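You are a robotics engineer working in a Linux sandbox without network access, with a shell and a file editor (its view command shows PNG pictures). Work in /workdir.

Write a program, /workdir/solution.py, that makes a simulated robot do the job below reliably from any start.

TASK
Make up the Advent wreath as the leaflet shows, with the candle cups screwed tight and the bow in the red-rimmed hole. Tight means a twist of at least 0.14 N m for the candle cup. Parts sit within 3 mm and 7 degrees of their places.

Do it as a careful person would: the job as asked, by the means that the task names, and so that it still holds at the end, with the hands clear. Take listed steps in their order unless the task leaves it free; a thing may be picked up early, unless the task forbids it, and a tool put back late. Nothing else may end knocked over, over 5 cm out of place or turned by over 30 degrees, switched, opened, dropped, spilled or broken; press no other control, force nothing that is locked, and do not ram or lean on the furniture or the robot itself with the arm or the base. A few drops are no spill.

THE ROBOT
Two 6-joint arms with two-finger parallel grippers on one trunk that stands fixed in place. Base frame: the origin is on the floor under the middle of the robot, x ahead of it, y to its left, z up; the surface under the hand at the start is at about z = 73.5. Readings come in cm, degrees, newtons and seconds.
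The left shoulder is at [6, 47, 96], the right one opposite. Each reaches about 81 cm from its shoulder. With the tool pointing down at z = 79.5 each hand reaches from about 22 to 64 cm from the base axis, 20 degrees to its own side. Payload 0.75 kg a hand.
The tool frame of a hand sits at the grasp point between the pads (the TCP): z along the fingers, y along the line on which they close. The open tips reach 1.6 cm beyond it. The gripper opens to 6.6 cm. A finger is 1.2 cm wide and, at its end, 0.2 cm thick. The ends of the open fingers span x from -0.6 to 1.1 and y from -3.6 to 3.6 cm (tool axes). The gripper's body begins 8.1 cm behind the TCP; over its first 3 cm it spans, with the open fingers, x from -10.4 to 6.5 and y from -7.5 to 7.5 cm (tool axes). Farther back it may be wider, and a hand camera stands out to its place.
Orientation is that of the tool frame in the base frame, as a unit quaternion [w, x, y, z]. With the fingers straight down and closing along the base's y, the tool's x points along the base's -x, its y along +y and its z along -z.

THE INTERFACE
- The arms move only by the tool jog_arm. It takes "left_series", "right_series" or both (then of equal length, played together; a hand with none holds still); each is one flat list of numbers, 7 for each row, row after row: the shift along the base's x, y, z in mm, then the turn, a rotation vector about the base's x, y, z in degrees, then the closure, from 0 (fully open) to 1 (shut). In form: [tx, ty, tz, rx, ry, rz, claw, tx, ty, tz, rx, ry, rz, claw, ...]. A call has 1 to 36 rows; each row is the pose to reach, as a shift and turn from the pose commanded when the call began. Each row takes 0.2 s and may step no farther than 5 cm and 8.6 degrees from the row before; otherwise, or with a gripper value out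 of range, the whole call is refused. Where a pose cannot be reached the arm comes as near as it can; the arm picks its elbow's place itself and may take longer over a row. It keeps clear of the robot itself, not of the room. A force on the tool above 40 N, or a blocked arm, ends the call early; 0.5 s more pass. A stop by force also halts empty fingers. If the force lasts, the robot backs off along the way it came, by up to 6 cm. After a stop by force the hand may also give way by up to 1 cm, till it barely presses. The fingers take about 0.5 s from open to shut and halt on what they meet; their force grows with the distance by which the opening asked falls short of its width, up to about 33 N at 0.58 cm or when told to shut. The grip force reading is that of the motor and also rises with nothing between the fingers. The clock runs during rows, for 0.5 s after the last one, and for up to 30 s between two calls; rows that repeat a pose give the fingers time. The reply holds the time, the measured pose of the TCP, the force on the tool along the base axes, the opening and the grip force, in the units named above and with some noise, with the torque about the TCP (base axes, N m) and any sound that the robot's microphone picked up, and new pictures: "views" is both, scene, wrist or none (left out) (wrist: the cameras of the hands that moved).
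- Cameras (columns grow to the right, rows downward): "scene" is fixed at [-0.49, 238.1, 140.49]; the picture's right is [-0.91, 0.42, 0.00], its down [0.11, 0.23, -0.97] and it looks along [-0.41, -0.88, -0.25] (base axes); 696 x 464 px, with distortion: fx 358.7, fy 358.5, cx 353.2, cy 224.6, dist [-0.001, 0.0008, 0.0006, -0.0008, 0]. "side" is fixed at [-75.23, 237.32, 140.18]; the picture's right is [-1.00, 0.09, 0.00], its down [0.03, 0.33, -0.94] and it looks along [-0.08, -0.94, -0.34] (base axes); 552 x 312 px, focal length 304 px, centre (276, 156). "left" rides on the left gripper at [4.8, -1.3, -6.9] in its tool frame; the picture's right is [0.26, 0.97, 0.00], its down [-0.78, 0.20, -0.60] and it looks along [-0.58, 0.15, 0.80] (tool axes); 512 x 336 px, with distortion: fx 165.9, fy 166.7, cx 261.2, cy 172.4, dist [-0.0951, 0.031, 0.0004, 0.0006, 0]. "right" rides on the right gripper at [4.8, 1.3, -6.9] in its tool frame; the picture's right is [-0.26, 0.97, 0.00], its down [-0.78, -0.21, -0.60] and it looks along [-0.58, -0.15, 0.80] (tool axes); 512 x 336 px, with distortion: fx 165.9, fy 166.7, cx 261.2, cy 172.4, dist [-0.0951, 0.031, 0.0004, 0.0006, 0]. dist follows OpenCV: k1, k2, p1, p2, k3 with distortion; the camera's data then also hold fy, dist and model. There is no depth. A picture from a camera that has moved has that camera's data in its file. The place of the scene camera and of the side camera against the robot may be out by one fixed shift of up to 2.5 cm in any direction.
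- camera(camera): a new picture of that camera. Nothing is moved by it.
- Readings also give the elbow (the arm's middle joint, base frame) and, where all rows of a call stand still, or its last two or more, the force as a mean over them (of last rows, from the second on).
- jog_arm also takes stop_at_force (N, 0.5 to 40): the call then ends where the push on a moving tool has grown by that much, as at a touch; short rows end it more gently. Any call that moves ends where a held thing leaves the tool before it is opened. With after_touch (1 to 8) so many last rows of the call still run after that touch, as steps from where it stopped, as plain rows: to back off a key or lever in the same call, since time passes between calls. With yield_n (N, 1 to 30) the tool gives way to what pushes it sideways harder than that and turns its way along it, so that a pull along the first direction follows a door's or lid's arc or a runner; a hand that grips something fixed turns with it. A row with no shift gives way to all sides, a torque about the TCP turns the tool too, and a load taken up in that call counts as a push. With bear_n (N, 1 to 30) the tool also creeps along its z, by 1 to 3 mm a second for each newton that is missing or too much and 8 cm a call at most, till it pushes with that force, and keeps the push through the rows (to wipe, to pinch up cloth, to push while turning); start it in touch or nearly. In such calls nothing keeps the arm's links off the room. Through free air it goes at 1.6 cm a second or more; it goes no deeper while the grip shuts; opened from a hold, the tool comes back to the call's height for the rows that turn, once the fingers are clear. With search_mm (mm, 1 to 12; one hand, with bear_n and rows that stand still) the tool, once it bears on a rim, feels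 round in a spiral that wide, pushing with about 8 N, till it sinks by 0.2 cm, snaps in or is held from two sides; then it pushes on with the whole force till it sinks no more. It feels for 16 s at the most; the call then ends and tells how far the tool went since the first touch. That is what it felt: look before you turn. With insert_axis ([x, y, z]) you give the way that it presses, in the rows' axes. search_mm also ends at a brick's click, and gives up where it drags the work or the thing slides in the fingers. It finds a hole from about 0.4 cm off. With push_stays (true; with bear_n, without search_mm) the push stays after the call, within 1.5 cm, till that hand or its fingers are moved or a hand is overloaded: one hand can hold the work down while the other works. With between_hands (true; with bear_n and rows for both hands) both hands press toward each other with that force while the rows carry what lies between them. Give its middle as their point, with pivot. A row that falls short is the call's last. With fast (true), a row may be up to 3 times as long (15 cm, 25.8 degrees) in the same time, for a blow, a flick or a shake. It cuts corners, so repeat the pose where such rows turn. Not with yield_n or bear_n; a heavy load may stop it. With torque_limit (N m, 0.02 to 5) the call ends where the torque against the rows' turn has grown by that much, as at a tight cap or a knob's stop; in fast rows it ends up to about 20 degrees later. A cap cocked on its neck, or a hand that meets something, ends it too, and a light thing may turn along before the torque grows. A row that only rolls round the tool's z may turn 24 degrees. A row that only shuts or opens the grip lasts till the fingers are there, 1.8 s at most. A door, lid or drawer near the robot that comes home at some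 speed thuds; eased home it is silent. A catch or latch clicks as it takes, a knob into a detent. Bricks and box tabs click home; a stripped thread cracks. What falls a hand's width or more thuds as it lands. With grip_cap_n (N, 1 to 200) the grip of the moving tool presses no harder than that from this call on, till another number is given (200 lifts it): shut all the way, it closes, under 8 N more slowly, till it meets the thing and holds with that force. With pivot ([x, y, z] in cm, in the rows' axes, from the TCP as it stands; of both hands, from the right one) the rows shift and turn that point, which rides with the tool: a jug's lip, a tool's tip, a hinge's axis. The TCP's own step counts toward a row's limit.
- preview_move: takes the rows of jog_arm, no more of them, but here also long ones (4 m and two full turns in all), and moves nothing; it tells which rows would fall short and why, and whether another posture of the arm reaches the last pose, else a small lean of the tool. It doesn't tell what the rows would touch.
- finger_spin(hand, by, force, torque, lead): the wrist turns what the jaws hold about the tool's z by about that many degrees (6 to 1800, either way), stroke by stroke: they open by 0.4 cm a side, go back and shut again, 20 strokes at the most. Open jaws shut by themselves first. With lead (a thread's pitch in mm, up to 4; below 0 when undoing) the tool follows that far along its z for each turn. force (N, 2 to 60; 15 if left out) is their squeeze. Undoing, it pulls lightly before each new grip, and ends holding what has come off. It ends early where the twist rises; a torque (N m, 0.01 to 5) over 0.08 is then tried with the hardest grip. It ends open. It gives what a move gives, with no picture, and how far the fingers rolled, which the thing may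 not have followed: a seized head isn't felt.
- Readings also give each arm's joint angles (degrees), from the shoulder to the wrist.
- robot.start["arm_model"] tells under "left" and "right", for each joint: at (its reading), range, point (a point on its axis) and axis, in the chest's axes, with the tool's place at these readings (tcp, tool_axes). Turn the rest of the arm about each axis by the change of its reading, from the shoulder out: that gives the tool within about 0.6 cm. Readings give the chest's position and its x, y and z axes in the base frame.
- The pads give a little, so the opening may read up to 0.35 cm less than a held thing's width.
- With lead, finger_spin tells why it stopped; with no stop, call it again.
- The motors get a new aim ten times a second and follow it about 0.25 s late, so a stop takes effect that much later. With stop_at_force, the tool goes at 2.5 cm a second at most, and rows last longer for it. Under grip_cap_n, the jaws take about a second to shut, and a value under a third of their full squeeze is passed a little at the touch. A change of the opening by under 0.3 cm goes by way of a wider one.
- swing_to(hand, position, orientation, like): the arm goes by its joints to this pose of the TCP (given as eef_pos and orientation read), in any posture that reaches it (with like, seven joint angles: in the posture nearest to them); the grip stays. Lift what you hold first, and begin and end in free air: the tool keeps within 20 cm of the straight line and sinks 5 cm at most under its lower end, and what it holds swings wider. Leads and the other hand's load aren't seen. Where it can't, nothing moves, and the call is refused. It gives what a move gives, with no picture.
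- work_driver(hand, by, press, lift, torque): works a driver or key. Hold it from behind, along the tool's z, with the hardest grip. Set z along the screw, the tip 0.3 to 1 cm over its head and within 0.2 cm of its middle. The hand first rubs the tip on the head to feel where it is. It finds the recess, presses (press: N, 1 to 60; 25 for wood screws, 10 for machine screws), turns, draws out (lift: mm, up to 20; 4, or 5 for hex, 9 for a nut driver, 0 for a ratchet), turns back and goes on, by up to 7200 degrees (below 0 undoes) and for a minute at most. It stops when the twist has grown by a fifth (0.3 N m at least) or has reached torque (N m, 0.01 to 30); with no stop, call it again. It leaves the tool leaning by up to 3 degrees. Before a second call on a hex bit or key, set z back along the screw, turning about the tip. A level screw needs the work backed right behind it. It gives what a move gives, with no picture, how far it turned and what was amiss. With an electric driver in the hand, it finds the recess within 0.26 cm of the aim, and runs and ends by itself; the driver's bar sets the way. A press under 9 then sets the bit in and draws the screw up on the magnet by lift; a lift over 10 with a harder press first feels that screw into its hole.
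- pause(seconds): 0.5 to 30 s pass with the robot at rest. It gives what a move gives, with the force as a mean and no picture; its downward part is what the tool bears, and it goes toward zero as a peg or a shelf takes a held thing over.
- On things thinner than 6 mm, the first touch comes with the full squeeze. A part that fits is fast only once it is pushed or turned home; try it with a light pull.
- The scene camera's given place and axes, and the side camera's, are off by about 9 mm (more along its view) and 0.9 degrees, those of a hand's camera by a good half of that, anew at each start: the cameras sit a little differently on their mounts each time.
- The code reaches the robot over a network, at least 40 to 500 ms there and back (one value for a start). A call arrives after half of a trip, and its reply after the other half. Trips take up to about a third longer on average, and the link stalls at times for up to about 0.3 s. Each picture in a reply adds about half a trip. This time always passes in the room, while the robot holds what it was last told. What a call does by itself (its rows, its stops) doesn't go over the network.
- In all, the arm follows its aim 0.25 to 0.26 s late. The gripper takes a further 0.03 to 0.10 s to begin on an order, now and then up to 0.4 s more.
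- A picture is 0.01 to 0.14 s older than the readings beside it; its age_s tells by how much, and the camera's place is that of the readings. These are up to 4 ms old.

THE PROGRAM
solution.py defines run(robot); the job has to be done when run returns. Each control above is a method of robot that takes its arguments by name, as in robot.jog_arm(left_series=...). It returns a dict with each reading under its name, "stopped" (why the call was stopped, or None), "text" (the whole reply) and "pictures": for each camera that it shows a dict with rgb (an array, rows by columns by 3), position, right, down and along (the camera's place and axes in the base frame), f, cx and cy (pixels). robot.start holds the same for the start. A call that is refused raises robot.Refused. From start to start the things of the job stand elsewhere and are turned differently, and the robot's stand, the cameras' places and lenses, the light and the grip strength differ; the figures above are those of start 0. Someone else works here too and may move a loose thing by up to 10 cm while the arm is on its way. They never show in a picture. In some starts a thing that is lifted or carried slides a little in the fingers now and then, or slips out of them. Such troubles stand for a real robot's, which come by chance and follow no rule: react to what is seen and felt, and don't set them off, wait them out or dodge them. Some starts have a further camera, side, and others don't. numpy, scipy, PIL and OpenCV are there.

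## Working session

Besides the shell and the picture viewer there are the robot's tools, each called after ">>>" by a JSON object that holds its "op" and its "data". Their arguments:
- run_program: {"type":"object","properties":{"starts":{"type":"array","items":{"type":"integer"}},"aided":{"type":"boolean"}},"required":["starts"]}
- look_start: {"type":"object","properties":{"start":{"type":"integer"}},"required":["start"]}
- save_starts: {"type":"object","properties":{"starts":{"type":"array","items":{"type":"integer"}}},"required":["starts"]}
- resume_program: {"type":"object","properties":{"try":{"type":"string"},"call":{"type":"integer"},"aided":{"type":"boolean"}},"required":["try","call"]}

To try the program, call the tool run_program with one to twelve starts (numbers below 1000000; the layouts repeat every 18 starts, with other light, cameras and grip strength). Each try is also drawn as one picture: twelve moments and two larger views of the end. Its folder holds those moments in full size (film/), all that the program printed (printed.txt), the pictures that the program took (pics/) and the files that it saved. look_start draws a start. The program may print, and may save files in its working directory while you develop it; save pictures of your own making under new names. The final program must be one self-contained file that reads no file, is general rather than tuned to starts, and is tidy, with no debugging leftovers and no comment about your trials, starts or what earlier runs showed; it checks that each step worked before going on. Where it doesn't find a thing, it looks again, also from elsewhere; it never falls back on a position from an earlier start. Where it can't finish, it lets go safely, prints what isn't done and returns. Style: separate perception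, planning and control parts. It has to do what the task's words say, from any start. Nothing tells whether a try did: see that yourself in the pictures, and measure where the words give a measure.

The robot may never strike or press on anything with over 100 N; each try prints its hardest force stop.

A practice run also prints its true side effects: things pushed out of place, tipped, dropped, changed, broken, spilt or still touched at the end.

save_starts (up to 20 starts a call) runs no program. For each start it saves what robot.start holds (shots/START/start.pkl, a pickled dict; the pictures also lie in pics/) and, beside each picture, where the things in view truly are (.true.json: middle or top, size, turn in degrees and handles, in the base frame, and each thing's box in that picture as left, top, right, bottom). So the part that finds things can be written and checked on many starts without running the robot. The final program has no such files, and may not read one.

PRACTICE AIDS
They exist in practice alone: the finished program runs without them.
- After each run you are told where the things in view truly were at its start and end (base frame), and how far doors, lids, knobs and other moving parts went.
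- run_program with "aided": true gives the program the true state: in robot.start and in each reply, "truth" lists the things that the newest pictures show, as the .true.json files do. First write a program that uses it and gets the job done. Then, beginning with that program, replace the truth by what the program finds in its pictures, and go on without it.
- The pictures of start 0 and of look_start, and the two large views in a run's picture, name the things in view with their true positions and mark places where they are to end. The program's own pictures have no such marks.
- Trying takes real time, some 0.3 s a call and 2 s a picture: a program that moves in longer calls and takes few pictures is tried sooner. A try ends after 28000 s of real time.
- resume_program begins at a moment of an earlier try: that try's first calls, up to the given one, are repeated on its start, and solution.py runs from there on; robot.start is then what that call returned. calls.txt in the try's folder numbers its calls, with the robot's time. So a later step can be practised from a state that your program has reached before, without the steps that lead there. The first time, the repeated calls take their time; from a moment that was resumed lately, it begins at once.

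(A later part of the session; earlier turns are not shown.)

```bash
cd /workdir; cat src/70_task.py
```

```text
# ======================================================================
# The job
# ======================================================================

TABLE = 73.5
# The leaflet's steps in their order, as sites and the parts that go there; far sites come before near ones.
STEPS = [(8, "cup"), (5, "cup"), (12, "cup"), (1, "cup"), (0, "bow"),
         (9, "cone"), (11, "cone"), (4, "cone"), (2, "cone"), (7, "gold"), (6, "gold"), (10, "red"), (3, "red"),
         (8, "purple"), (5, "purple"), (12, "pink"), (1, "purple")]
KIT = collections.Counter(kind for _, kind in STEPS)
OUTWARD = {"left": 1, "right": -1}
# Poses of the left hand for calibrating, counted from the wreath's middle: x, y, z, azimuth, lean and roll.
GLANCES = [(-5, 8, 20.5, 0, 0, 0), (-5, 8, 18.5, -110, 0, 0), (-7, 3, 15.5, 45, 0, 0), (-10, 4, 12.5, -30, 20, 0),
           (-2, -1, 14.5, -50, 28, 0), (-6, 14, 16.5, 0, 0, -25), (-12, 14, 17.5, 0, 0, 18)]


class Job:
    def __init__(self, robot):
        self.kinematics = {side: Kinematics(robot.start, side) for side in SIDES}
        self.calibration = Calibration(self.kinematics, TABLE)
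        self.arms = Arms(robot, self.kinematics, self.calibration)
        # A fit or a plan that breaks down on poor data is a trouble like any other.
        self.troubles = Trouble, robot.Refused, ArithmeticError, LookupError, ValueError, cv2.error
        self.homes = {side: self.kinematics[side].inverse([28, 36 * OUTWARD[side], TABLE + 29], tool_axes(0))
                      for side in SIDES}
        self.world = self.planner = None
        self.optics, self.open_views = {}, {}
        self.attempted = self.lost = None
        self.troubles_in_a_row, self.spinning, self.turned = 0, False, 0.0

    # ---- Getting about

    def travel(self, side, route, picture=False):
        """Go through the postures of a route."""
        if route is None:
            raise Trouble("no way to move the %s arm" % side)
        pace = 1.0 if self.arms.held[side] is None else 0.7
        for leg, posture in enumerate(route, 1):
            last = leg == len(route)
            if not self.arms.follow(side, [posture], pace, settle=2 * last, picture=picture and last):
                raise Trouble(self.arms.reply["stopped"])
        trace("    travel", side, len(route), route[-1].round(), (self.arms.joints(side) - route[-1]).round(1))  # dev
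        (place, axes), (wanted, wanted_axes) = self.arms.pose(side), self.kinematics[side].forward(route[-1])
        if norm(place - wanted) > 2.5 or norm(turn_vector(axes @ wanted_axes.T)) > 8:
            raise Trouble("the %s arm fell short" % side)
        self.check_grip(side)

    def reach(self, side, place, axes, picture=False):
        goal = self.planner.joints(side, place, axes)
        if np.isnan(goal).any():
            raise Trouble("out of reach")
        self.travel(side, self.planner.route(side, goal), picture)

    def slide(self, side, shift, pace=0.4, **options):
        if not self.arms.slide(side, shift, pace, **options):
            raise Trouble(self.arms.reply["stopped"] or "out of reach")
        self.check_grip(side)

    def park(self, side):
        if np.abs(self.arms.joints(side) - self.homes[side]).max() > 5:
            self.travel(side, self.planner.route(side, self.homes[side]))

    def check_grip(self, side):
        if self.arms.slipped(side):
            raise Trouble("the %s slipped out" % self.arms.held[side].kind)

    # ---- Looking

    def seen(self, views):
        """Views with their material maps, and with the other hand's fingers masked unless behind what it holds."""
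        for side, view in views.items():
            (place, axes), holds = self.arms.pose(other(side)), self.arms.held[other(side)] is not None
            signs = [sign for sign in (1, -1) if not holds or sign * (view.place - place) @ axes[:, 1] > -1]
            views[side] = covered(prepared(view, self.optics[side]),
                                  finger_hulls(place, axes, self.arms.gap(other(side)), signs))
        return views

    def look_from(self, side, route):
        self.travel(side, route, picture=True)
        return self.seen(self.arms.views())[side]

    def calibrate(self):
        """Find the wreath, and learn each arm's errors by looking at its marks from many sides."""
        arms, calibration = self.arms, self.calibration
        views = list(arms.views().values())
        for view in views:
            calibration.observe(view)

        def glance(side, place, axes):
            """Look from a pose, or from as near to it as the arm gets with its elbow bent."""
            nearer = unit((self.kinematics[side].shoulder - place) * [1, 1, 0])
            postures = (self.kinematics[side].inverse(place + back * nearer, axes) for back in range(14))
            posture = next((q for q in postures if q is not None and q[2] > 35), None)
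            if posture is not None and arms.follow(side, [posture], settle=2, picture=True):
                views.append(arms.views()[side])
                calibration.observe(views[-1])

        for side, out in OUTWARD.items():
            arms.follow(other(side), [self.homes[other(side)]])
            arms.claw[side] = 0.6
            for x, y, azimuth in itertools.product((34, 40), (5, -8, 18), (0, -50)):
                if not calibration.found:
                    glance(side, [x, out * y, TABLE + 30], tool_axes(out * azimuth))
            for x, y, z, azimuth, lean, roll in GLANCES:
                if calibration.found:
                    glance(side, calibration.values[:3] + [x, out * y, z],
                           about_z(out * azimuth) @ about(0, out * roll) @ tool_axes(0, lean))
        arms.follow("right", [self.homes["right"]])
        if not calibration.found:
            raise Trouble("the wreath is not to be seen")
        self.world = World(calibration)
        self.planner = Planner(arms, self.world)
        middle = self.world.centre - World.RIM * UP
        self.optics = {side: optics_of([view for view in views if view.side == side], middle) for side in SIDES}
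        views = [prepared(calibration.locate(view), self.optics[view.side]) for view in views]
        self.open_views = {view.side: view for view in views[:2]}
        return views

    def scan(self, views, centre=None, radius=0.0):
        """Add to some views till they show the table, or what lies round a centre, and all that looks like an unknown
        part from several sides."""
        world, views = self.world, list(views)
        sides = [side for side in SIDES if self.arms.held[side] is None]
        points = world.level(1.5)[::12, ::12].reshape(-1, 3)
        reaches = np.array([norm((points - self.kinematics[side].shoulder)[:, :2]) for side in sides])
        wanted = (reaches.min(axis=0) < 74) & (world.fixed_distance(points + 4 * UP) > -2.5)
        if centre is not None:
            wanted &= norm((points - centre)[:, :2]) < radius
        for index, side in enumerate(sides):
            mine = points[wanted & (reaches.argmin(axis=0) == index)]
            for _ in range(20 * (len(mine) > 3)):
                earlier, need = [], 1.3 + (2.7 * hints(views, world, mine) if views else np.zeros(len(mine)))
                for view in views:
                    shown, sights = showing(view, mine)
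                    need = np.maximum(need - (shown * novelty(sights, earlier))[0], 0)
                    earlier += [(shown, sights)] * bool(shown.any())
                if need.sum() < 4:
                    break
                try:
                    self.park(other(side))
                    self.arms.claw[side] = 0.0
                    posture, gain = self.planner.survey_pose(side, self.open_views[side], mine, need, earlier)
                    trace("    scan", side, round(need.sum()), round(gain), len(mine))  # dev
                    if gain < 3 + 0.012 * len(mine):
                        break
                    views.append(self.look_from(side, self.planner.route(side, posture)))
                except self.troubles:
                    trace("  SCAN TROUBLE", _tb.format_exc()[-300:])  # dev
                    self.back_away(side)
        return views

    def missing(self):
        known = self.world.parts() + [held for held in self.arms.held.values() if held is not None]
        return KIT - collections.Counter(part.kind for part in known)

    def survey(self, views):
        """Map the table and find all the parts."""
        world = self.world
        views = self.scan(views)
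        world.map_leaflet(views)
        world.loose = detect(views, world, KIT)
        trace("survey0", len(views), self.missing(), keep=(views, copy.deepcopy(world)))  # dev
        if self.missing():
            views += self.search()
        world.map_ground(views)
        trace("survey", len(views), self.missing(), keep=(views, copy.deepcopy(world)))  # dev

    def search(self, centre=None, radius=14.0):
        """Look afresh for the parts that aren't accounted for, round a centre or everywhere. Returns the views."""
        world, views = self.world, self.scan([], centre, radius)
        if views:
            near = [part for part in world.loose if centre is None or norm(part.centre - centre) < radius]
            recheck(views, world, near)
            views = self.scan(views, centre, radius)
            world.loose += detect(views, world, self.missing())
        trace("search", centre, len(views), self.missing(), keep=(views, copy.deepcopy(self.world)))  # dev
        return views

    def inspect(self, side, part):
        """A loose part as two close views show it, or more if they leave doubt."""
        world, views = self.world, []
        rivals = [rival for rival in world.parts(part) if norm(rival.centre - part.centre) < 12]

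        def dislike(sights):
            cost = ((angle_between(sights, UP) - (55 if part.kind in CANDLES else 38)) / 18) ** 2
            for view in views:
                cost += 4 * ramp(angle_between(sights, view.place - part.centre), 60, 15)
            for rival in rivals:
                centres, radii = rival.spheres()
                gaps = norm(np.cross(sights[:, None], centres - part.centre)) - radii - part.shape.width
                cost += 1.5 * ramp(gaps.min(axis=1), 0.7, -1)
            return cost

        self.park(other(side))
        self.arms.claw[side] = 0.4
        found = part
        while len(views) < 2 or len(views) < 4 and 0.1 < found.quality < 0.6:
            route = self.planner.vantage(side, found.centre, 13 + part.shape.middle, dislike, (part,))
            views.append(self.look_from(side, route))
            if len(views) > 1:
                if world.on_wreath(part.centre):
                    self.track(without(views, [part]))
                found = fit_resting(part.kind, views, part.centre, world, rivals)
        trace("  inspect", part.kind, found.centre, found.centre - part.centre, round(found.tilt), round(found.quality, 2), keep=(views, found, part, rivals))  # dev
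        world.loose.remove(part)
        if found.quality < 0.3 or any(rival.distance(found.centre) < 0 for rival in rivals):
            self.lost = part.centre
            raise Trouble("the %s is no longer there" % part.kind)
        world.loose.append(found)
        if norm(found.centre - part.centre) > 2:
            raise Trouble("the %s has moved" % part.kind)
        for rival in rivals:
            if rival in world.loose and norm(rival.centre - found.centre) < 8:
                better = fit_resting(rival.kind, views, rival.centre, world, world.parts(rival))
                trace("    rival", rival.kind, better.centre - rival.centre, round(rival.tilt), round(better.tilt), round(rival.quality, 2), round(better.quality, 2))  # dev
                if better.quality > max(0.5, 0.8 * rival.quality) and norm(better.centre - rival.centre) < 1.5:
                    world.loose[world.loose.index(rival)] = better
        return found

    def track(self, views, slide=1.2, twist=4.0):
        """Follow the wreath, which slides on the board when it is worked on."""
        shift, turned = fit_wreath(views, self.world, slide, twist)
        self.world.centre, self.world.yaw = self.world.centre + shift, self.world.yaw + turned

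    def find_wreath(self):
        """Measure anew where the wreath lies, however far it went."""
        views = self.scan([], self.world.centre, 24)
        if views:
            self.world.centre = ring_centre(views, self.world)
            self.track(views, 1.0, 30)
            self.track(views, 0.6, 4)
        trace("  wreath", self.world.centre, self.world.yaw, keep=(views, copy.deepcopy(self.world)))  # dev

    # ---- Taking and leaving parts

    def plan(self, planning, *arguments):
        """The best move by a way of planning, as if the idle arm were parked; with less room if there is no other."""
        self.planner.alone = True
        for self.planner.leeway in (0.15, 0.4, 0.7, 1.2):
            move = planning(*arguments)
            if move is not None:
                break
        self.planner.alone = False
        return move

    def choose(self, site, kind):
        """The part to go on with, freshly measured: one that is on the wreath already, else the handiest. One that
        seems out of place on the wreath gets a second look before it is disturbed."""
        world = self.world

        def spare():
            return [part for part in world.loose if part.kind == kind and not any(
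                world.sits(part, there) for there, its in STEPS if its == kind and there != site)]

        if not spare():
            self.search()
        parts = sorted(spare(), key=lambda part: norm(part.centre - world.site(site)))
        if not parts:
            raise Trouble("no %s to be found" % kind)
        first = [part for part in parts if world.on_wreath(part.centre)]
        move = None if first else self.plan(self.planner.next_move, site, parts)
        if move is not None:
            return self.inspect(move.side, move.part)
        part = (first or parts)[0]
        side = min(SIDES, key=lambda side: norm(self.kinematics[side].shoulder - part.centre))
        part = self.inspect(side, part)
        if first and not world.sits(part, site):
            part = self.inspect(side, part)
        return part

    def grasp(self, move):
        """Close the fingers on a part, as planned."""
        if move is None:
            raise Trouble("the part is out of reach")
        arms, world = self.arms, self.world
        side, part, (place, axes) = move.side, move.part, move.pose
        trace("  move", side, round(move.cost, 1), self.planner.leeway, move.grip.centre, move.grip.axis, move.goal and move.goal.centre)  # dev
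        self.park(other(side))
        self.attempted = move.pose
        arms.claw[side] = 1 - opening(part.kind) / OPEN
        self.reach(side, place + STAND_OFF * way_out(axes), axes, picture=True)
        view = among(self.seen(arms.views())[side], part.kind, part.centre, world.parts(part))
< truncated lines 285-296 >
....squeeze)
        trace("  gap", arms.gap(side), arms.reply[side + "_grasp_force"])  # dev
        if not 0.7 < arms.gap(side) / width_of(part.kind) < 1.2:
            raise Trouble("the fingers missed the %s" % part.kind)
        world.loose.remove(part)
        arms.held[side] = move.grip.moved(-miss * [1, 0, 1], np.eye(3))

    def let_go(self, side):
        """Open the fingers and draw them away."""
        arms = self.arms
        arms.ease(side)
        arms.set_gap(side, min(arms.gap(side) + 1.2, OPEN), hold=2)
        arms.resync(side)
        self.slide(side, STAND_OFF * way_out(arms.pose(side)[1]), 0.3)

    def hand_over(self, side, part):
        """Count what a hand holds as loose again, in a given pose."""
        self.arms.held[side] = None
        self.world.loose.append(part)
        return part

    def put_down(self, side, rest):
        """Set the held part on the board."""
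        if rest is None:
            raise Trouble("nowhere to put it down")
        arms = self.arms
        tool = arms.pose(side)
        views = list(self.seen(arms.look([side])).values())
        found = fit_held(arms.held[side].moved(*tool), views, tool, 0.6)
        trace("  in hand", found.within(*tool).centre - arms.held[side].centre, angle_between(found.within(*tool).axis, arms.held[side].axis), round(found.quality, 2), keep=(views, found))  # dev
        if found.quality > 0.3 and found.kind in PICKS:
            arms.held[side] = found.within(*tool)
        held = arms.held[side]
        for lift in (0.0, 0.4, 0.8, 1.5):
            (cost,), (place,), (axes,) = self.planner.best_poses(side, rest.moved(lift * UP, np.eye(3)), [held])
            if np.isfinite(cost):
                break
        else:
            raise Trouble("no way to put the %s down" % held.kind)
        self.attempted = place, axes
        self.reach(side, place + 4 * UP, axes)
        self.slide(side, place + 0.9 * UP - arms.pose(side)[0], 0.3, learn=0)
        arms.lower(side, np.zeros(3), 2.2 + lift, 0.3)
        self.hand_over(side, Part(held.kind, np.r_[held.moved(*arms.pose(side)).centre[:2], rest.centre[2]], rest.axis))
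        self.let_go(side)

    # ---- Fitting parts to the wreath

    def sightings(self, side, site, part):
        """Both hands' views, lined up on a site, and how far the site lies from where it was thought to be."""
        views = self.seen(self.arms.look(SIDES))
        own, far = views[side], views[other(side)]
        masked = without((own, far), [part], 0.12)
        self.track(masked)
        target = self.world.topmost(site)
        shifts, fits = zip(*(offset_of(target, view, 0.5) for view in masked))
        trace("    site", shifts[0], shifts[1], np.round(fits, 2), self.world.centre, self.world.yaw, keep=([own, far], target, part, shifts, self.arms.pose(side)))  # dev
        if min(fits) < 0.2:
            return None, None
        sight, far_sight = (unit(target.centre - view.place) for view in (own, far))
        across = np.vstack([basis(far_sight), UP])
        offset = shifts[0] + sight * np.linalg.lstsq(
            across @ sight[:, None], across @ (shifts[1] - shifts[0]) - [0, 0, shifts[1][2]], rcond=None)[0]
        far.place = far.place + basis(far_sight).T @ basis(far_sight) @ (offset - shifts[1])
        return [own, far], offset

    def measure(self, side, site, likely, spread):
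        """Measure the held part, from a likely pose in the hand, against its site. Returns the site's offset, as this
        hand's readings have it, or None if the site isn't seen."""
        arms = self.arms
        expected = likely.moved(*arms.pose(side))
        views, offset = self.sightings(side, site, expected)
        if views is None:
            return None
        rivals = self.world.parts()
        views = [among(view, expected.kind, expected.centre, rivals) for view in views]
        found = fit_held(expected, views, views[0].tool, spread)
        if found.quality < 0.4:
            found = max(found, fit_held(expected, views, views[0].tool, 1.5), key=lambda part: part.quality)
        trace("    held", "foot", found.foot - expected.foot, "tilt", round(found.tilt, 1), "q", round(found.quality, 2), "offset", offset, keep=(views, found))  # dev
        if found.quality < 0.2:
            raise Trouble("the %s sits askew in the fingers" % found.kind)
        arms.held[side] = found.within(*views[0].tool)
        return offset

    def mouth(self, site, kind):
        return self.world.seat(site, kind).foot + HANDLING[kind].depth * UP

    def hover(self, side, site, offset, like=None):
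        """Bring the held part upright over its site. Returns the plumb that lowers it from there."""
        held = self.arms.held[side]
        for self.planner.leeway in (0.15, 0.5):
            self.planner.alone = like is None
            (cost,), (place,), (axes,) = self.planner.seating(side, site, [held], like)
            self.planner.alone = False
            if np.isfinite(cost):
                self.attempted = place, axes
                foot = self.mouth(site, held.kind) + offset + lookout(held.kind, axes) + 0.6 * UP
                self.reach(side, foot - axes @ held.foot, axes)
                return Plumb(self.arms, side, axes)
        raise Trouble("the %s can't be put in as it is held" % held.kind)

    def watch(self, side, site):
        """Post the other hand where it sees the site and the held part's foot from a second side."""
        arms = self.arms
        target = self.mouth(site, arms.held[side].kind) + 0.5 * UP
        place, axes = arms.pose(side)
        own = azimuth_of(place + axes @ CAMERA - target)

        def dislike(sights):
            return ((angle_between(sights, UP) - 58) / 11) ** 2 + 4 * np.cos((azimuth_of(sights) - own) * RAD) ** 2

        arms.claw[other(side)] = 0.9
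        self.travel(other(side), self.planner.vantage(other(side), target, 14, dislike))

    def insert(self, side, site):
        """Put the held part into its site. Returns the mouth that it went into."""
        arms, grip, kind = self.arms, self.arms.held[side], self.arms.held[side].kind
        plumb, offset = self.hover(side, site, 0), 0
        self.watch(side, site)
        asides = itertools.cycle((0, 0.06, 0.11, -0.08, 0, 0.18, -0.16))
        spread, tolerance, unseen = 0.8, 3.0, 0
        for _ in range(16):
            plumb.rehearse(self.mouth(site, kind) + offset + lookout(kind, plumb.axes), 0.6)
            measured = self.measure(side, site, grip if kind == "cup" else arms.held[side], spread)
            if measured is None:
                unseen += 1
                if unseen > 2:
                    raise Trouble("the site is not to be seen")
                if unseen == 2:
                    self.slide(side, STAND_OFF * UP)
                    self.park(other(side))
                    self.find_wreath()
                    self.park(other(side))
                    plumb, offset = self.hover(side, site, 0), 0
                self.watch(side, site)
                continue
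            offset, spread = measured, 0.4
            if angle_between(plumb.axes @ arms.held[side].axis, UP) > tolerance:
                plumb, tolerance = self.hover(side, site, offset, plumb.axes), tolerance + 0.7
                continue
            mouth, tolerance = self.mouth(site, kind) + offset, 3.5
            if plumb.enter(mouth + next(asides) * frame(UP, plumb.axes[:, 1])[:, 0]):
                return mouth
        raise Trouble("the %s won't go in" % kind)

    def screw(self, side, cup, pivot):
        """Screw the gripped cup tight; the pads belong on a pivot on its axis."""
        axes = self.arms.pose(side)[1]
        self.park(other(side))
        span = self.planner.sweep(side, cup, pivot, axes)
        if span[1] - span[0] < 30:
            raise Trouble("no room to turn the cup")
        screwing = Screwing(self.arms, side, pivot, span, self.turned)
        trace("    span", screwing.ends, "lean", angle_between(axes[:, 2], -UP), screwing.miss(), self.arms.joints(side))  # dev
        try:
            self.spinning = not screwing.tighten()
        finally:
            self.turned = screwing.turned
        if self.spinning:
            raise Trouble("the cup won't get tight")

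    def confirm(self, site, part):
        """Look whether a part that was let go sits in its place."""
        world = self.world
        sides = [side for side in SIDES if norm(self.arms.pose(side)[0] - part.centre) < 22]
        views = list(self.seen(self.arms.look(sides)).values())
        self.track(without(views, [part]))
        found = fit_seated(world.seat(site, part.kind), views, world.parts(part))
        trace("  confirm", found.centre - world.seat(site, part.kind).centre, round(found.quality, 2), true_of(part.kind, part.centre), true_of("ring", part.centre), keep=(views, found))  # dev
        return found.quality > 0.3 and world.sits(found, site)

    # ---- The steps

    def advance(self, site, kind):
        """Make one move towards filling a site. Returns the part if it is in its place then."""
        arms, world = self.arms, self.world
        part = self.choose(site, kind)
        rides = self.spinning and part.centre[2] > world.seat(site, kind).centre[2] + 0.35
        threaded = self.turned > 360 and world.on_wreath(part.centre) and part.tilt < 10
        in_place = (world.sits(part, site) or threaded) and not rides
        if in_place and kind != "cup":
            return part
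        move = self.plan(self.planner.regrip, part) if in_place else self.plan(self.planner.next_move, site, [part])
        self.grasp(move)
        side, level, self.spinning = move.side, part.foot[2], False
        if not in_place:
            self.slide(side, 5 * UP, 0.25)
            if move.goal is not None:
                return self.put_down(side, move.goal)
            self.turned = 0.0
            level = self.insert(side, site)[2] - 0.5
        foot = arms.point(side, arms.held[side].foot)
        part = self.hand_over(side, world.seat(site, kind))
        if kind == "cup":
            self.screw(side, part, np.r_[foot[:2], level + (CUP_PAD - move.grip.foot) @ move.grip.axis])
        self.let_go(side)
        if self.confirm(site, part):
            return part
        self.find_wreath()
        part.centre = world.seat(site, kind).centre
        return None

    def back_away(self, side):
        """Free a hand from whatever it ran into."""
        arms = self.arms
        arms.resync(side)
        if arms.slipped(side):
            arms.held[side], self.lost = None, arms.pose(side)[0]
        if arms.held[side] is None and arms.claw[side] == 1:
            arms.set_gap(side, min(arms.gap(side) + 1.2, OPEN), hold=2)
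        if arms.pose(side)[0][2] < self.world.board + 20:
            arms.slide(side, self.planner.escape(side), 0.3)

    def abandon(self, side):
        """Take a part that finds no proper rest as far down as there is room for, to let it go there."""
        shift = -self.planner.room_below(side) * UP
        self.arms.held[side], self.lost = None, self.arms.pose(side)[0] + shift
        self.arms.slide(side, shift, 0.3)

    def recover(self):
        """After trouble: get both hands clear, put down what they hold, and look for what was lost."""
        if self.attempted is not None:
            self.planner.shunned.append(self.attempted)
        self.attempted = None
        for side in SIDES:
            if self.arms.held[side] is not None and self.troubles_in_a_row > 3:
                self.abandon(side)
            self.back_away(side)
        for side in SIDES:
            if self.arms.held[side] is not None:
                self.park(other(side))
                self.planner.leeway = 0.5
                self.put_down(side, self.planner.somewhere(side))
        if self.lost is not None:
            centre, self.lost = self.lost, None
            self.search(centre)
        self.troubles_in_a_row = 0

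    def fill(self, site, kind):
        """Go on trying till a site holds its part."""
        self.planner.shunned, self.spinning, self.turned = [], False, 0.0
        for _ in range(16):
            try:
                if self.troubles_in_a_row:
                    self.recover()
                trace("STEP", site, kind)  # dev
                part = self.advance(site, kind)
            except self.troubles as trouble:
                trace("  TROUBLE", repr(trouble))  # dev
                print("Trying the %s again: %s" % (kind, trouble))
                self.troubles_in_a_row += 1
                continue
            if part is not None:
                self.world.loose.remove(part)
                self.world.seated.setdefault(site, []).append(kind)
                return

    def undone(self):
        return [(site, kind) for site, kind in STEPS if kind not in self.world.seated.get(site, ())]

    def fill_all(self):
        for site, kind in self.undone():
            if kind not in CANDLES or self.world.seated.get(site):
                self.fill(site, kind)

    def look_over(self):
        """Look at the whole wreath; a part that isn't plainly in its place counts as loose again."""
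        world = self.world
        views = self.scan([], world.centre, 16)
        self.track(views)
        for site in [site for site, kinds in world.seated.items() if kinds and kinds[-1] != "cup"]:
            kind = world.seated[site].pop()
            seat = world.seat(site, kind)
            found = fit_seated(seat, best_views(views, seat.centre) or views, world.parts())
            trace("  over", site, kind, found.centre - seat.centre, round(found.quality, 2))  # dev
            if found.quality > 0.2 and norm(found.centre - seat.centre) < 0.8:
                world.seated[site].append(kind)
            else:
                world.loose.append(seat)
        trace("looked over", self.undone(), keep=(views, copy.deepcopy(world)))  # dev

    def withdraw(self):
        """End with both hands empty and clear."""
        for _ in range(6):
            try:
                if self.troubles_in_a_row:
                    self.lost = None
                    self.recover()
                for side in SIDES:
                    self.park(side)
                return
            except self.troubles:
                self.troubles_in_a_row += 1

    def make_up(self):
        try:
            self.survey(self.calibrate())
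            self.fill_all()
            self.look_over()
            self.fill_all()
        except self.troubles as trouble:
            print("Stopped:", trouble)
            self.troubles_in_a_row += 1
        if self.world is None:
            print("Not done: the whole wreath")
            return
        self.withdraw()
        left = ["%s at %d degrees" % (kind, BEARINGS[site]) for site, kind in self.undone()]
        print("Not done: " + ", ".join(left) if left else "The wreath is made up.")


def run(robot):
    Job(robot).make_up()
```

```bash
cd /workdir; cat dev/lg.sh; cat runs/028_start55/printed.txt; wc runs/028_start55/dev.log
```

```text
#!/bin/bash
# lg.sh run from to [extra-exclude]
awk -v a=$2 -v b=$3 '{n=substr($1,2)+0} n>=a&&n<=b' /workdir/runs/$1/dev.log | grep -vE "${4:-travel|  back |  scan |TIME|  dry |  lower |  site }" | sed -E 's/ +/ /g; s/\[ /[/g; s/ \]/]/g; s/the commanded pose is now the measured one//; s/\(the readings are from after the stop[^)]*\)//' | cut -c1-${W:-190}
Trying the bow again: the bow has moved
Trying the bow again: the bow is no longer there
Trying the bow again: the bow sits askew in the fingers
Trying the bow again: the bow sits askew in the fingers
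Trying the bow again: the bow sits askew in the fingers
Trying the bow again: the bow has moved
Trying the bow again: the bow sits askew in the fingers
Trying the bow again: the bow has moved
Trying the bow again: the site is not to be seen
Trying the bow again: the bow has moved
Trying the bow again: the bow sits askew in the fingers
Trying the bow again: the bow can't be put in as it is held
Trying the bow again: the bow sits askew in the fingers
Trying the bow again: the bow has moved
Trying the bow again: the bow sits askew in the fingers
Trying the bow again: the bow sits askew in the fingers
Trying the cone again: stopped in row 1 (left hand): the force on the tool passed its limit at 48 N (the readings are from after the stop); the commanded pose is now the measured one
Trying the cone again: stopped in row 9 (left hand): the held thing left the tool; the commanded pose is now the measured one
Trying the bow again: the bow can't be put in as it is held
enough
 1206 15167 84682 runs/028_start55/dev.log
```

View /workdir/runs/028_start55/film.png

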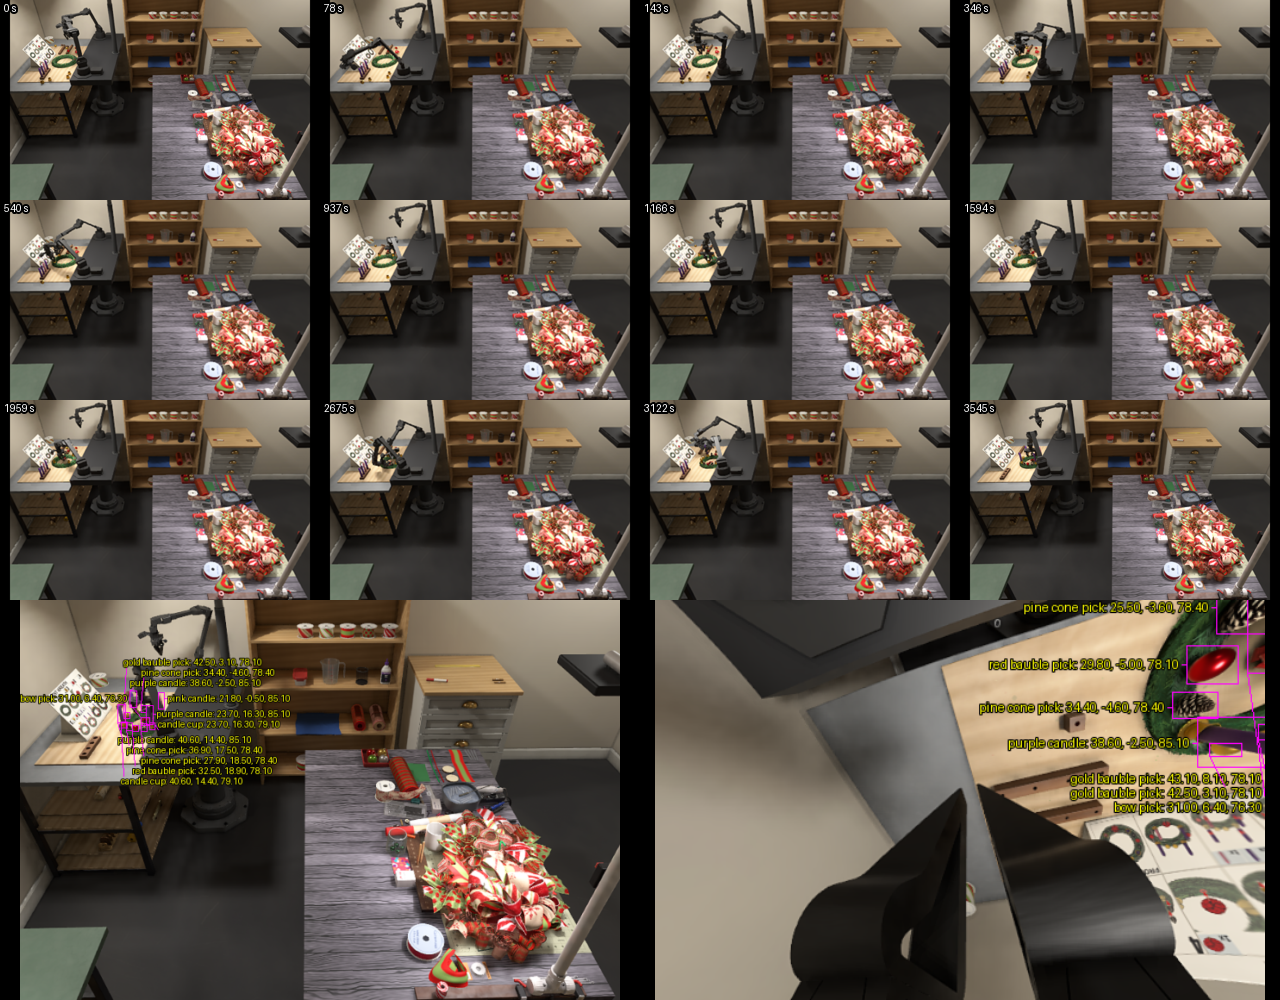

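```bash
cd /workdir/dev; grep -n -E "STEP|TROUBLE|wreath|search" ../runs/028_start55/dev.log | cut -c1-170 | head -90
```

```text
48:[43] STEP 8 cup 
68:[67] STEP 8 cup 
137:[158] STEP 5 cup 
201:[240] STEP 12 cup 
272:[333] STEP 1 cup 
339:[422] STEP 0 bow 
347:[426]   TROUBLE Trouble('the bow has moved') 
348:[427] STEP 0 bow 
353:[430]   TROUBLE Trouble('the bow is no longer there') 
368:[437] search [ 31.26 -14.    77.72] 5 Counter() #32
369:[437] STEP 0 bow 
384:[451]   TROUBLE Trouble('the bow sits askew in the fingers') 
392:[464] STEP 0 bow 
406:[476]   TROUBLE Trouble('the bow sits askew in the fingers') 
419:[495] STEP 0 bow 
434:[508]   TROUBLE Trouble('the bow sits askew in the fingers') 
442:[521] STEP 0 bow 
448:[524]   TROUBLE Trouble('the bow has moved') 
449:[525] STEP 0 bow 
463:[537]   TROUBLE Trouble('the bow sits askew in the fingers') 
472:[551] STEP 0 bow 
477:[555]   TROUBLE Trouble('the bow has moved') 
478:[556] STEP 0 bow 
516:[586]   wreath [41.51  5.57 77.4 ] -0.84 #63
521:[592]   TROUBLE Trouble('the site is not to be seen') 
535:[611] STEP 0 bow 
540:[615]   TROUBLE Trouble('the bow has moved') 
541:[616] STEP 0 bow 
555:[629]   TROUBLE Trouble('the bow sits askew in the fingers') 
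564:[643] STEP 0 bow 
580:[656]   TROUBLE Trouble("the bow can't be put in as it is held") 
594:[675] STEP 0 bow 
609:[687]   TROUBLE Trouble('the bow sits askew in the fingers') 
618:[702] STEP 0 bow 
625:[707]   TROUBLE Trouble('the bow has moved') 
626:[708] STEP 0 bow 
640:[721]   TROUBLE Trouble('the bow sits askew in the fingers') 
650:[736] STEP 0 bow 
664:[750]   TROUBLE Trouble('the bow sits askew in the fingers') 
673:[764] STEP 9 cone 
699:[789] STEP 11 cone 
728:[819] STEP 4 cone 
748:[841] STEP 4 cone 
776:[869]   TROUBLE Trouble('stopped in row 1 (left hand): the force on the tool passed its limit at 48 N (the readings are from after the stop); the commanded pose is no
780:[874]   TROUBLE Trouble('stopped in row 9 (left hand): the held thing left the tool; the commanded pose is now the measured one') 
795:[882] search [37.46 12.23 87.16] 5 Counter() #117
796:[882] STEP 4 cone 
813:[903] STEP 4 cone 
851:[934]   wreath [31.59  7.45 77.4 ] -6.37 #125
868:[953] STEP 2 cone 
888:[976] STEP 2 cone 
912:[1002] STEP 7 gold 
940:[1033] STEP 6 gold 
960:[1056] STEP 6 gold 
989:[1084] STEP 10 red 
1014:[1111] STEP 3 red 
1037:[1136] STEP 8 purple 
1063:[1165] STEP 5 purple 
1087:[1193] STEP 12 pink 
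1111:[1222] STEP 1 purple 
1160:[1261] STEP 0 bow 
1183:[1289] STEP 0 bow 
1198:[1303]   TROUBLE Trouble("the bow can't be put in as it is held") 
1205:[1316] STEP 0 bow 
```

```bash
cd /workdir; sed -n 280,300p src/70_task.py; cat dev/tr.py; cat dev/kp.py
```

```text
        self.park(other(side))
        self.attempted = move.pose
        arms.claw[side] = 1 - opening(part.kind) / OPEN
        self.reach(side, place + STAND_OFF * way_out(axes), axes, picture=True)
        view = among(self.seen(arms.views())[side], part.kind, part.centre, world.parts(part))
        shift, fits = offset_of(part, view, 0.7)
        trace("  pregrasp", shift, round(fits, 2), keep=([view], part.moved(shift, np.eye(3))))  # dev
        if fits < 0.15:
            raise Trouble("the %s has moved" % part.kind)
        place = place + shift * [1, 1, 0.5]
        for back in (1.8, 0.0):
            self.slide(side, place + back * way_out(axes) - arms.pose(side)[0], 0.3, learn=0.8 * (back > 0))
        trace("  at", arms.pose(side)[0] - place, arms.force(side))  # dev
        miss = (arms.pose(side)[0] - place) @ axes
        if norm(miss) > 1.0:
            raise Trouble("the fingers can't get at the %s" % part.kind)
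        arms.set_gap(side, 0, hold=3, grip_cap_n=HANDLING[part.kind].squeeze)
        trace("  gap", arms.gap(side), arms.reply[side + "_grasp_force"])  # dev
        if not 0.7 < arms.gap(side) / width_of(part.kind) < 1.2:
            raise Trouble("the fingers missed the %s" % part.kind)
        world.loose.remove(part)

import os as _os, pickle as _pk, traceback as _tb, time as _time
np.set_printoptions(precision=2,suppress=True,linewidth=220)
_LOG=open('dev.log','w'); _KEEP=open('keep.pkl','wb'); _R=[None]; _N=[0]
def _plain(x):
    if isinstance(x,View):
        d={k:v for k,v in x.__dict__.items() if k not in('maps','rgb','clear')}; d['png']=cv2.imencode('.png',x.rgb)[1]; d['clearpng']=cv2.imencode('.png',x.clear)[1]; return ('View',d)
    if isinstance(x,Part): return ('Part',(x.kind,x.centre,x.axis,x.quality))
    if isinstance(x,World): return ('World',{k:_plain(v) for k,v in x.__dict__.items() if k!='cells'})
    if isinstance(x,(list,tuple)): return [_plain(v) for v in x]
    return x
def trace(*a,keep=None):
    tag=''
    if keep is not None:
        tag='#%d'%_N[0]; _N[0]+=1; _pk.dump((a[0].strip(),_plain(keep),{k:tuple(v) for k,v in _R[0].job.optics.items()},_R[0].truth),_KEEP); _KEEP.flush()
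    print('[%d]'%_R[0].n,*[('%.2f'%x if isinstance(x,float) else x) for x in a],tag,file=_LOG,flush=True)
class Rec:
    def __init__(s,robot):
        s._r=robot; s.start=robot.start; s.Refused=robot.Refused; s.n=0; s.truth=None; s.pics=0; s.log=open('calls.pkl','wb')
    def __getattr__(s,n):
        f=getattr(s._r,n)
        def g(**kw):
            s.n+=1; t0=_time.time(); r=f(**kw); r['wall']=_time.time()-t0; s.pics+=len(r.get('pictures') or ())
            if r.get('pictures') and r.get('truth'): s.truth=r['truth']
            _pk.dump((s.n,n,kw,{k:v for k,v in r.items() if k not in('pictures','truth')}),s.log)
            if r.get('stopped') or 'sound' in r['text'] or 'short' in r['text']: trace('      !!',said(r))
            return r
        return g
def true_of(name,near):
    T=_R[0].truth or []; T=T['things'] if isinstance(T,dict) else T
    name={'red':'red b','purple':'purple c'}.get(name,name); t=[x for x in T if name in x['name']]
    if not t: return None
    x=min(t,key=lambda x:norm(np.array(x['centre'])-near)); return x['centre'],x['yaw'],x['tilt']
START=int(_os.getcwd().split('start')[-1]) if 'start' in _os.getcwd() else -1
def said(r): return ' / '.join(l for l in r['text'].split('\n') if not l.startswith(('left_','right_','chest','time','left joints','right joints','truth')))[:400]
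def exp(job): job.make_up()
class Enough(BaseException): pass
_adv=Job.advance; _T0=_time.time(); LIMIT=5400; _BAD=[0]
def _advance(job,site,kind):
    if _time.time()-_T0>LIMIT or _BAD[0]>=18: raise Enough
    trace('TIME',round(_time.time()-_T0),round(job.arms.reply['time']),'cpu',round(_time.process_time()))
    try: return _adv(job,site,kind)
    except job.troubles[:2]: _BAD[0]+=1; raise
    except Exception: _BAD[0]+=6; trace('CRASH',_tb.format_exc()); raise Trouble('crash')
Job.advance=_advance
def run(robot):
    _R[0]=robot=Rec(robot); t0=_time.time()
    try:
        robot.job=job=Job(robot); exp(job)
    except Enough: print('enough')
    except Exception: trace(_tb.format_exc()); print(_tb.format_exc()[-200:])
    trace('END calls',robot.n,'pics',robot.pics,'wall',round(_time.time()-t0),'cpu',round(_time.process_time())); robot.log.close()
from viz import *
from calls import stream
def unplain(x,white):
    if isinstance(x,tuple) and len(x)==2 and x[0]=='View':
        v=View.__new__(View); d=dict(x[1]); v.rgb=cv2.imdecode(d.pop('png'),1); cl=cv2.imdecode(d.pop('clearpng'),0); v.__dict__.update(d)
        v.maps=np.uint8(255*material_maps(v.rgb,white[v.side])); v.clear=cl; return v
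    if isinstance(x,tuple) and len(x)==2 and x[0]=='Part': return Part(*x[1])
    if isinstance(x,tuple) and len(x)==2 and x[0]=='World':
        w=World.__new__(World); w.__dict__.update({k:unplain(v,white) for k,v in x[1].items()})
        w.cells=np.stack(np.meshgrid(*(np.arange(l,h,w.CELL) for l,h in w.area.T),indexing='ij'),axis=-1)
        if w.to_rack.min()>=0 and w.to_rack.max()!=w.to_rack.min(): w.to_rack=w.CELL*signed_distance(w.to_rack==0); w.to_board=w.CELL*signed_distance(w.to_board==0)
        return w
    if isinstance(x,list): return [unplain(v,white) for v in x]
    return x
class Keep:
    def __init__(s,run,old=False):
        s.K=stream(f'/workdir/runs/{run}/keep.pkl'); w=s.K[0][2]
        s.optics={k:Optics(*v) if isinstance(v,tuple) else Optics(v,1.0) for k,v in w.items()}
        if not old and not isinstance(w['left'],tuple) and s.tags('survey0'):
            x=s.K[s.tags('survey0')[0]][1]; V=unplain([v for i,v in enumerate(x[0][:16]) if i<2 or v[1]['gap']<6],s.optics)
            s.optics={k:optics_of([v for v in V if v.side==k],x[1][1]['centre']-3*UP) for k in w}
    def __getitem__(s,i): t,x,white,truth=s.K[i]; return unplain(x,s.optics)
    def tags(s,tag): return [i for i,k in enumerate(s.K) if k[0]==tag]
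    def truth(s,i): T=s.K[i][3] or []; return T['things'] if isinstance(T,dict) else T
```

```bash
cd /workdir/dev; W=210 bash lg.sh 028_start55 420 530 "travel|  back |  scan |TIME"; grep -n -A22 "true" ../runs/028_start55/calls.txt | head -5
```

```text
[422] confirm [-0.06 -0.04 0.42] 0.86 None None #28
[422] STEP 0 bow 
[424] inspect bow [31.26 -14. 77.72] [-0.14 -0.06 0.09] 0 0.84 #29
[424] move left 1.20 0.15 [0.09 0. 0.37] [-0.62 0. -0.79] None 
[426] pregrasp [0. 0.01 0.] -0.48 #30
[426] TROUBLE Trouble('the bow has moved') 
[427] STEP 0 bow 
[430] inspect bow [29.25 -14.14 78.05] [-2.01 -0.13 0.33] 0 -0.47 #31
[430] TROUBLE Trouble('the bow is no longer there') 
[437] recheck red [0.12 -0.03 -0.03] 0.95 0.98 
[437] search [31.26 -14. 77.72] 5 Counter() #32
[437] STEP 0 bow 
[440] inspect bow [24.88 -12.68 76.81] [-0.28 0.17 0.33] 0 0.75 #33
[440] move left 1.50 0.15 [0.09 0. -0.08] [-0.62 0. -0.79] None 
[442] pregrasp [-0. -0.04 0.05] 0.34 #34
[444] at [0.06 0.06 -0.05] [-4. 9.2 4.5] 
[445] gap 5.17 32.60 
[451] site [-0.16 0.06 0.03] [0.08 -0.02 -0.15] [0.93 0.52] [41.59 5.55 77.4] -1.21 #35
[451] held foot [-0.28 -1.09 -0.7] tilt 23.10 q 0.19 offset [-0.14 0.18 -0.08] #36
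[451] TROUBLE Trouble('the bow sits askew in the fingers') 
[455] in hand [0.3 -0.24 1.01] 19.13 0.26 #37
[458] lower 0.25 0.25 [41.49 5.59 77.33] [0.5 -0.4 2.1] 5.17 
[459] lower 0.50 0.55 [41.43 5.66 77.03] [-2.1 3.2 3.7] 5.17 
[460] lower 0.75 0.56 [41.44 5.62 77.02] [-1.9 3.3 5.7] 5.17 
[461] lower 1.00 0.56 [41.45 5.56 77.02] [-0.8 1.4 8.2] 5.17 
[464] STEP 0 bow 
[467] inspect bow [41.47 3.59 76.53] [0.02 -1.98 -0.19] 0 0.66 #38
[467] move left 2.40 0.15 [0.09 0. 0.82] [-0.62 0. -0.79] None 
[468] pregrasp [0.08 -0.04 0.03] 0.54 #39
[470] at [-0.12 0.03 -0.04] [-6.6 5.6 3.3] 
[471] gap 5.19 33.00 
[476] site [-0.08 0.03 0.05] [0.05 -0.01 -0.04] [0.86 0.51] [41.42 5.54 77.4] -1.56 #40
[476] held foot [-1.01 -0.86 -0.62] tilt 19.90 q 0.16 offset [-0.1 0.02 0.03] #41
[476] TROUBLE Trouble('the bow sits askew in the fingers') 
[480] in hand [0.3 -0.14 0.84] 17.19 0.30 #42
[484] lower 0.25 0.41 [41.27 5.93 78.97] [-1.5 2.5 2.] 5.19 
[485] lower 0.50 0.54 [41.33 5.88 78.84] [1. -1.1 2.7] 5.19 
[486] lower 0.75 0.74 [41.32 5.84 78.63] [1.5 -1.1 3.5] 5.19 
[487] lower 1.00 1.03 [41.27 5.88 78.35] [2.2 -1.4 3.3] 5.19 
[488] lower 1.25 1.41 [41.19 5.97 77.97] [-3.2 4.2 2.6] 5.19 
[489] lower 1.50 1.55 [41.24 5.88 77.83] [1.8 -0.6 3.5] 5.19 
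[490] lower 1.75 1.72 [41.25 5.87 77.65] [-0.2 0.8 3.5] 5.19 
[491] lower 2.00 1.79 [41.25 5.84 77.59] [-1.6 1.6 6.4] 5.19 
[492] lower 2.25 1.80 [41.27 5.81 77.58] [-3. 3.1 8.3] 5.19 
[495] STEP 0 bow 
[497] inspect bow [40.91 4.45 76.48] [-0.42 -1.02 -0.25] 0 0.74 #43
[497] move right 3.10 0.15 [0.09 0. 0.82] [-0.62 0. -0.79] None 
[499] pregrasp [0.01 0.05 -0.] 0.42 #44
[501] at [-0.06 0.02 -0.08] [-5.8 -12.6 4.3] 
[502] gap 5.29 33.00 
[508] site [0.12 0.07 -0.03] [-0.02 0. 0.01] [0.73 0.75] [41.34 5.53 77.4] -1.43 #45
[508] held foot [-0.45 -0.13 -0.82] tilt 8.00 q 0.14 offset [0.14 0.05 -0.01] #46
[508] TROUBLE Trouble('the bow sits askew in the fingers') 
[512] in hand [0.12 -0.12 1.05] 7.22 0.23 #47
[515] lower 0.25 0.22 [41.01 5.1 78.02] [-4.2 -6.2 3.4] 5.29 
[516] lower 0.50 0.65 [40.98 5.02 77.59] [-7. -10.4 2.6] 5.29 
[517] lower 0.75 0.67 [41.03 5.1 77.57] [-4.5 -7.3 3.3] 5.29 
[518] lower 1.00 0.69 [41.07 5.14 77.55] [-5.7 -7. 4.5] 5.29 
[521] STEP 0 bow 
[524] inspect bow [43.46 5.27 76.44] [2.22 -0.11 -0.28] 2 0.75 #48
[524] TROUBLE Trouble('the bow has moved') 
[525] STEP 0 bow 
[527] inspect bow [43.44 5.32 76.41] [-0.02 0.05 -0.03] 0 0.80 #49
[527] move left 4.40 0.15 [0.09 0. 0.37] [-0.62 0. -0.79] None 
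[529] pregrasp [0.04 0.02 0.06] 0.53 #50
```

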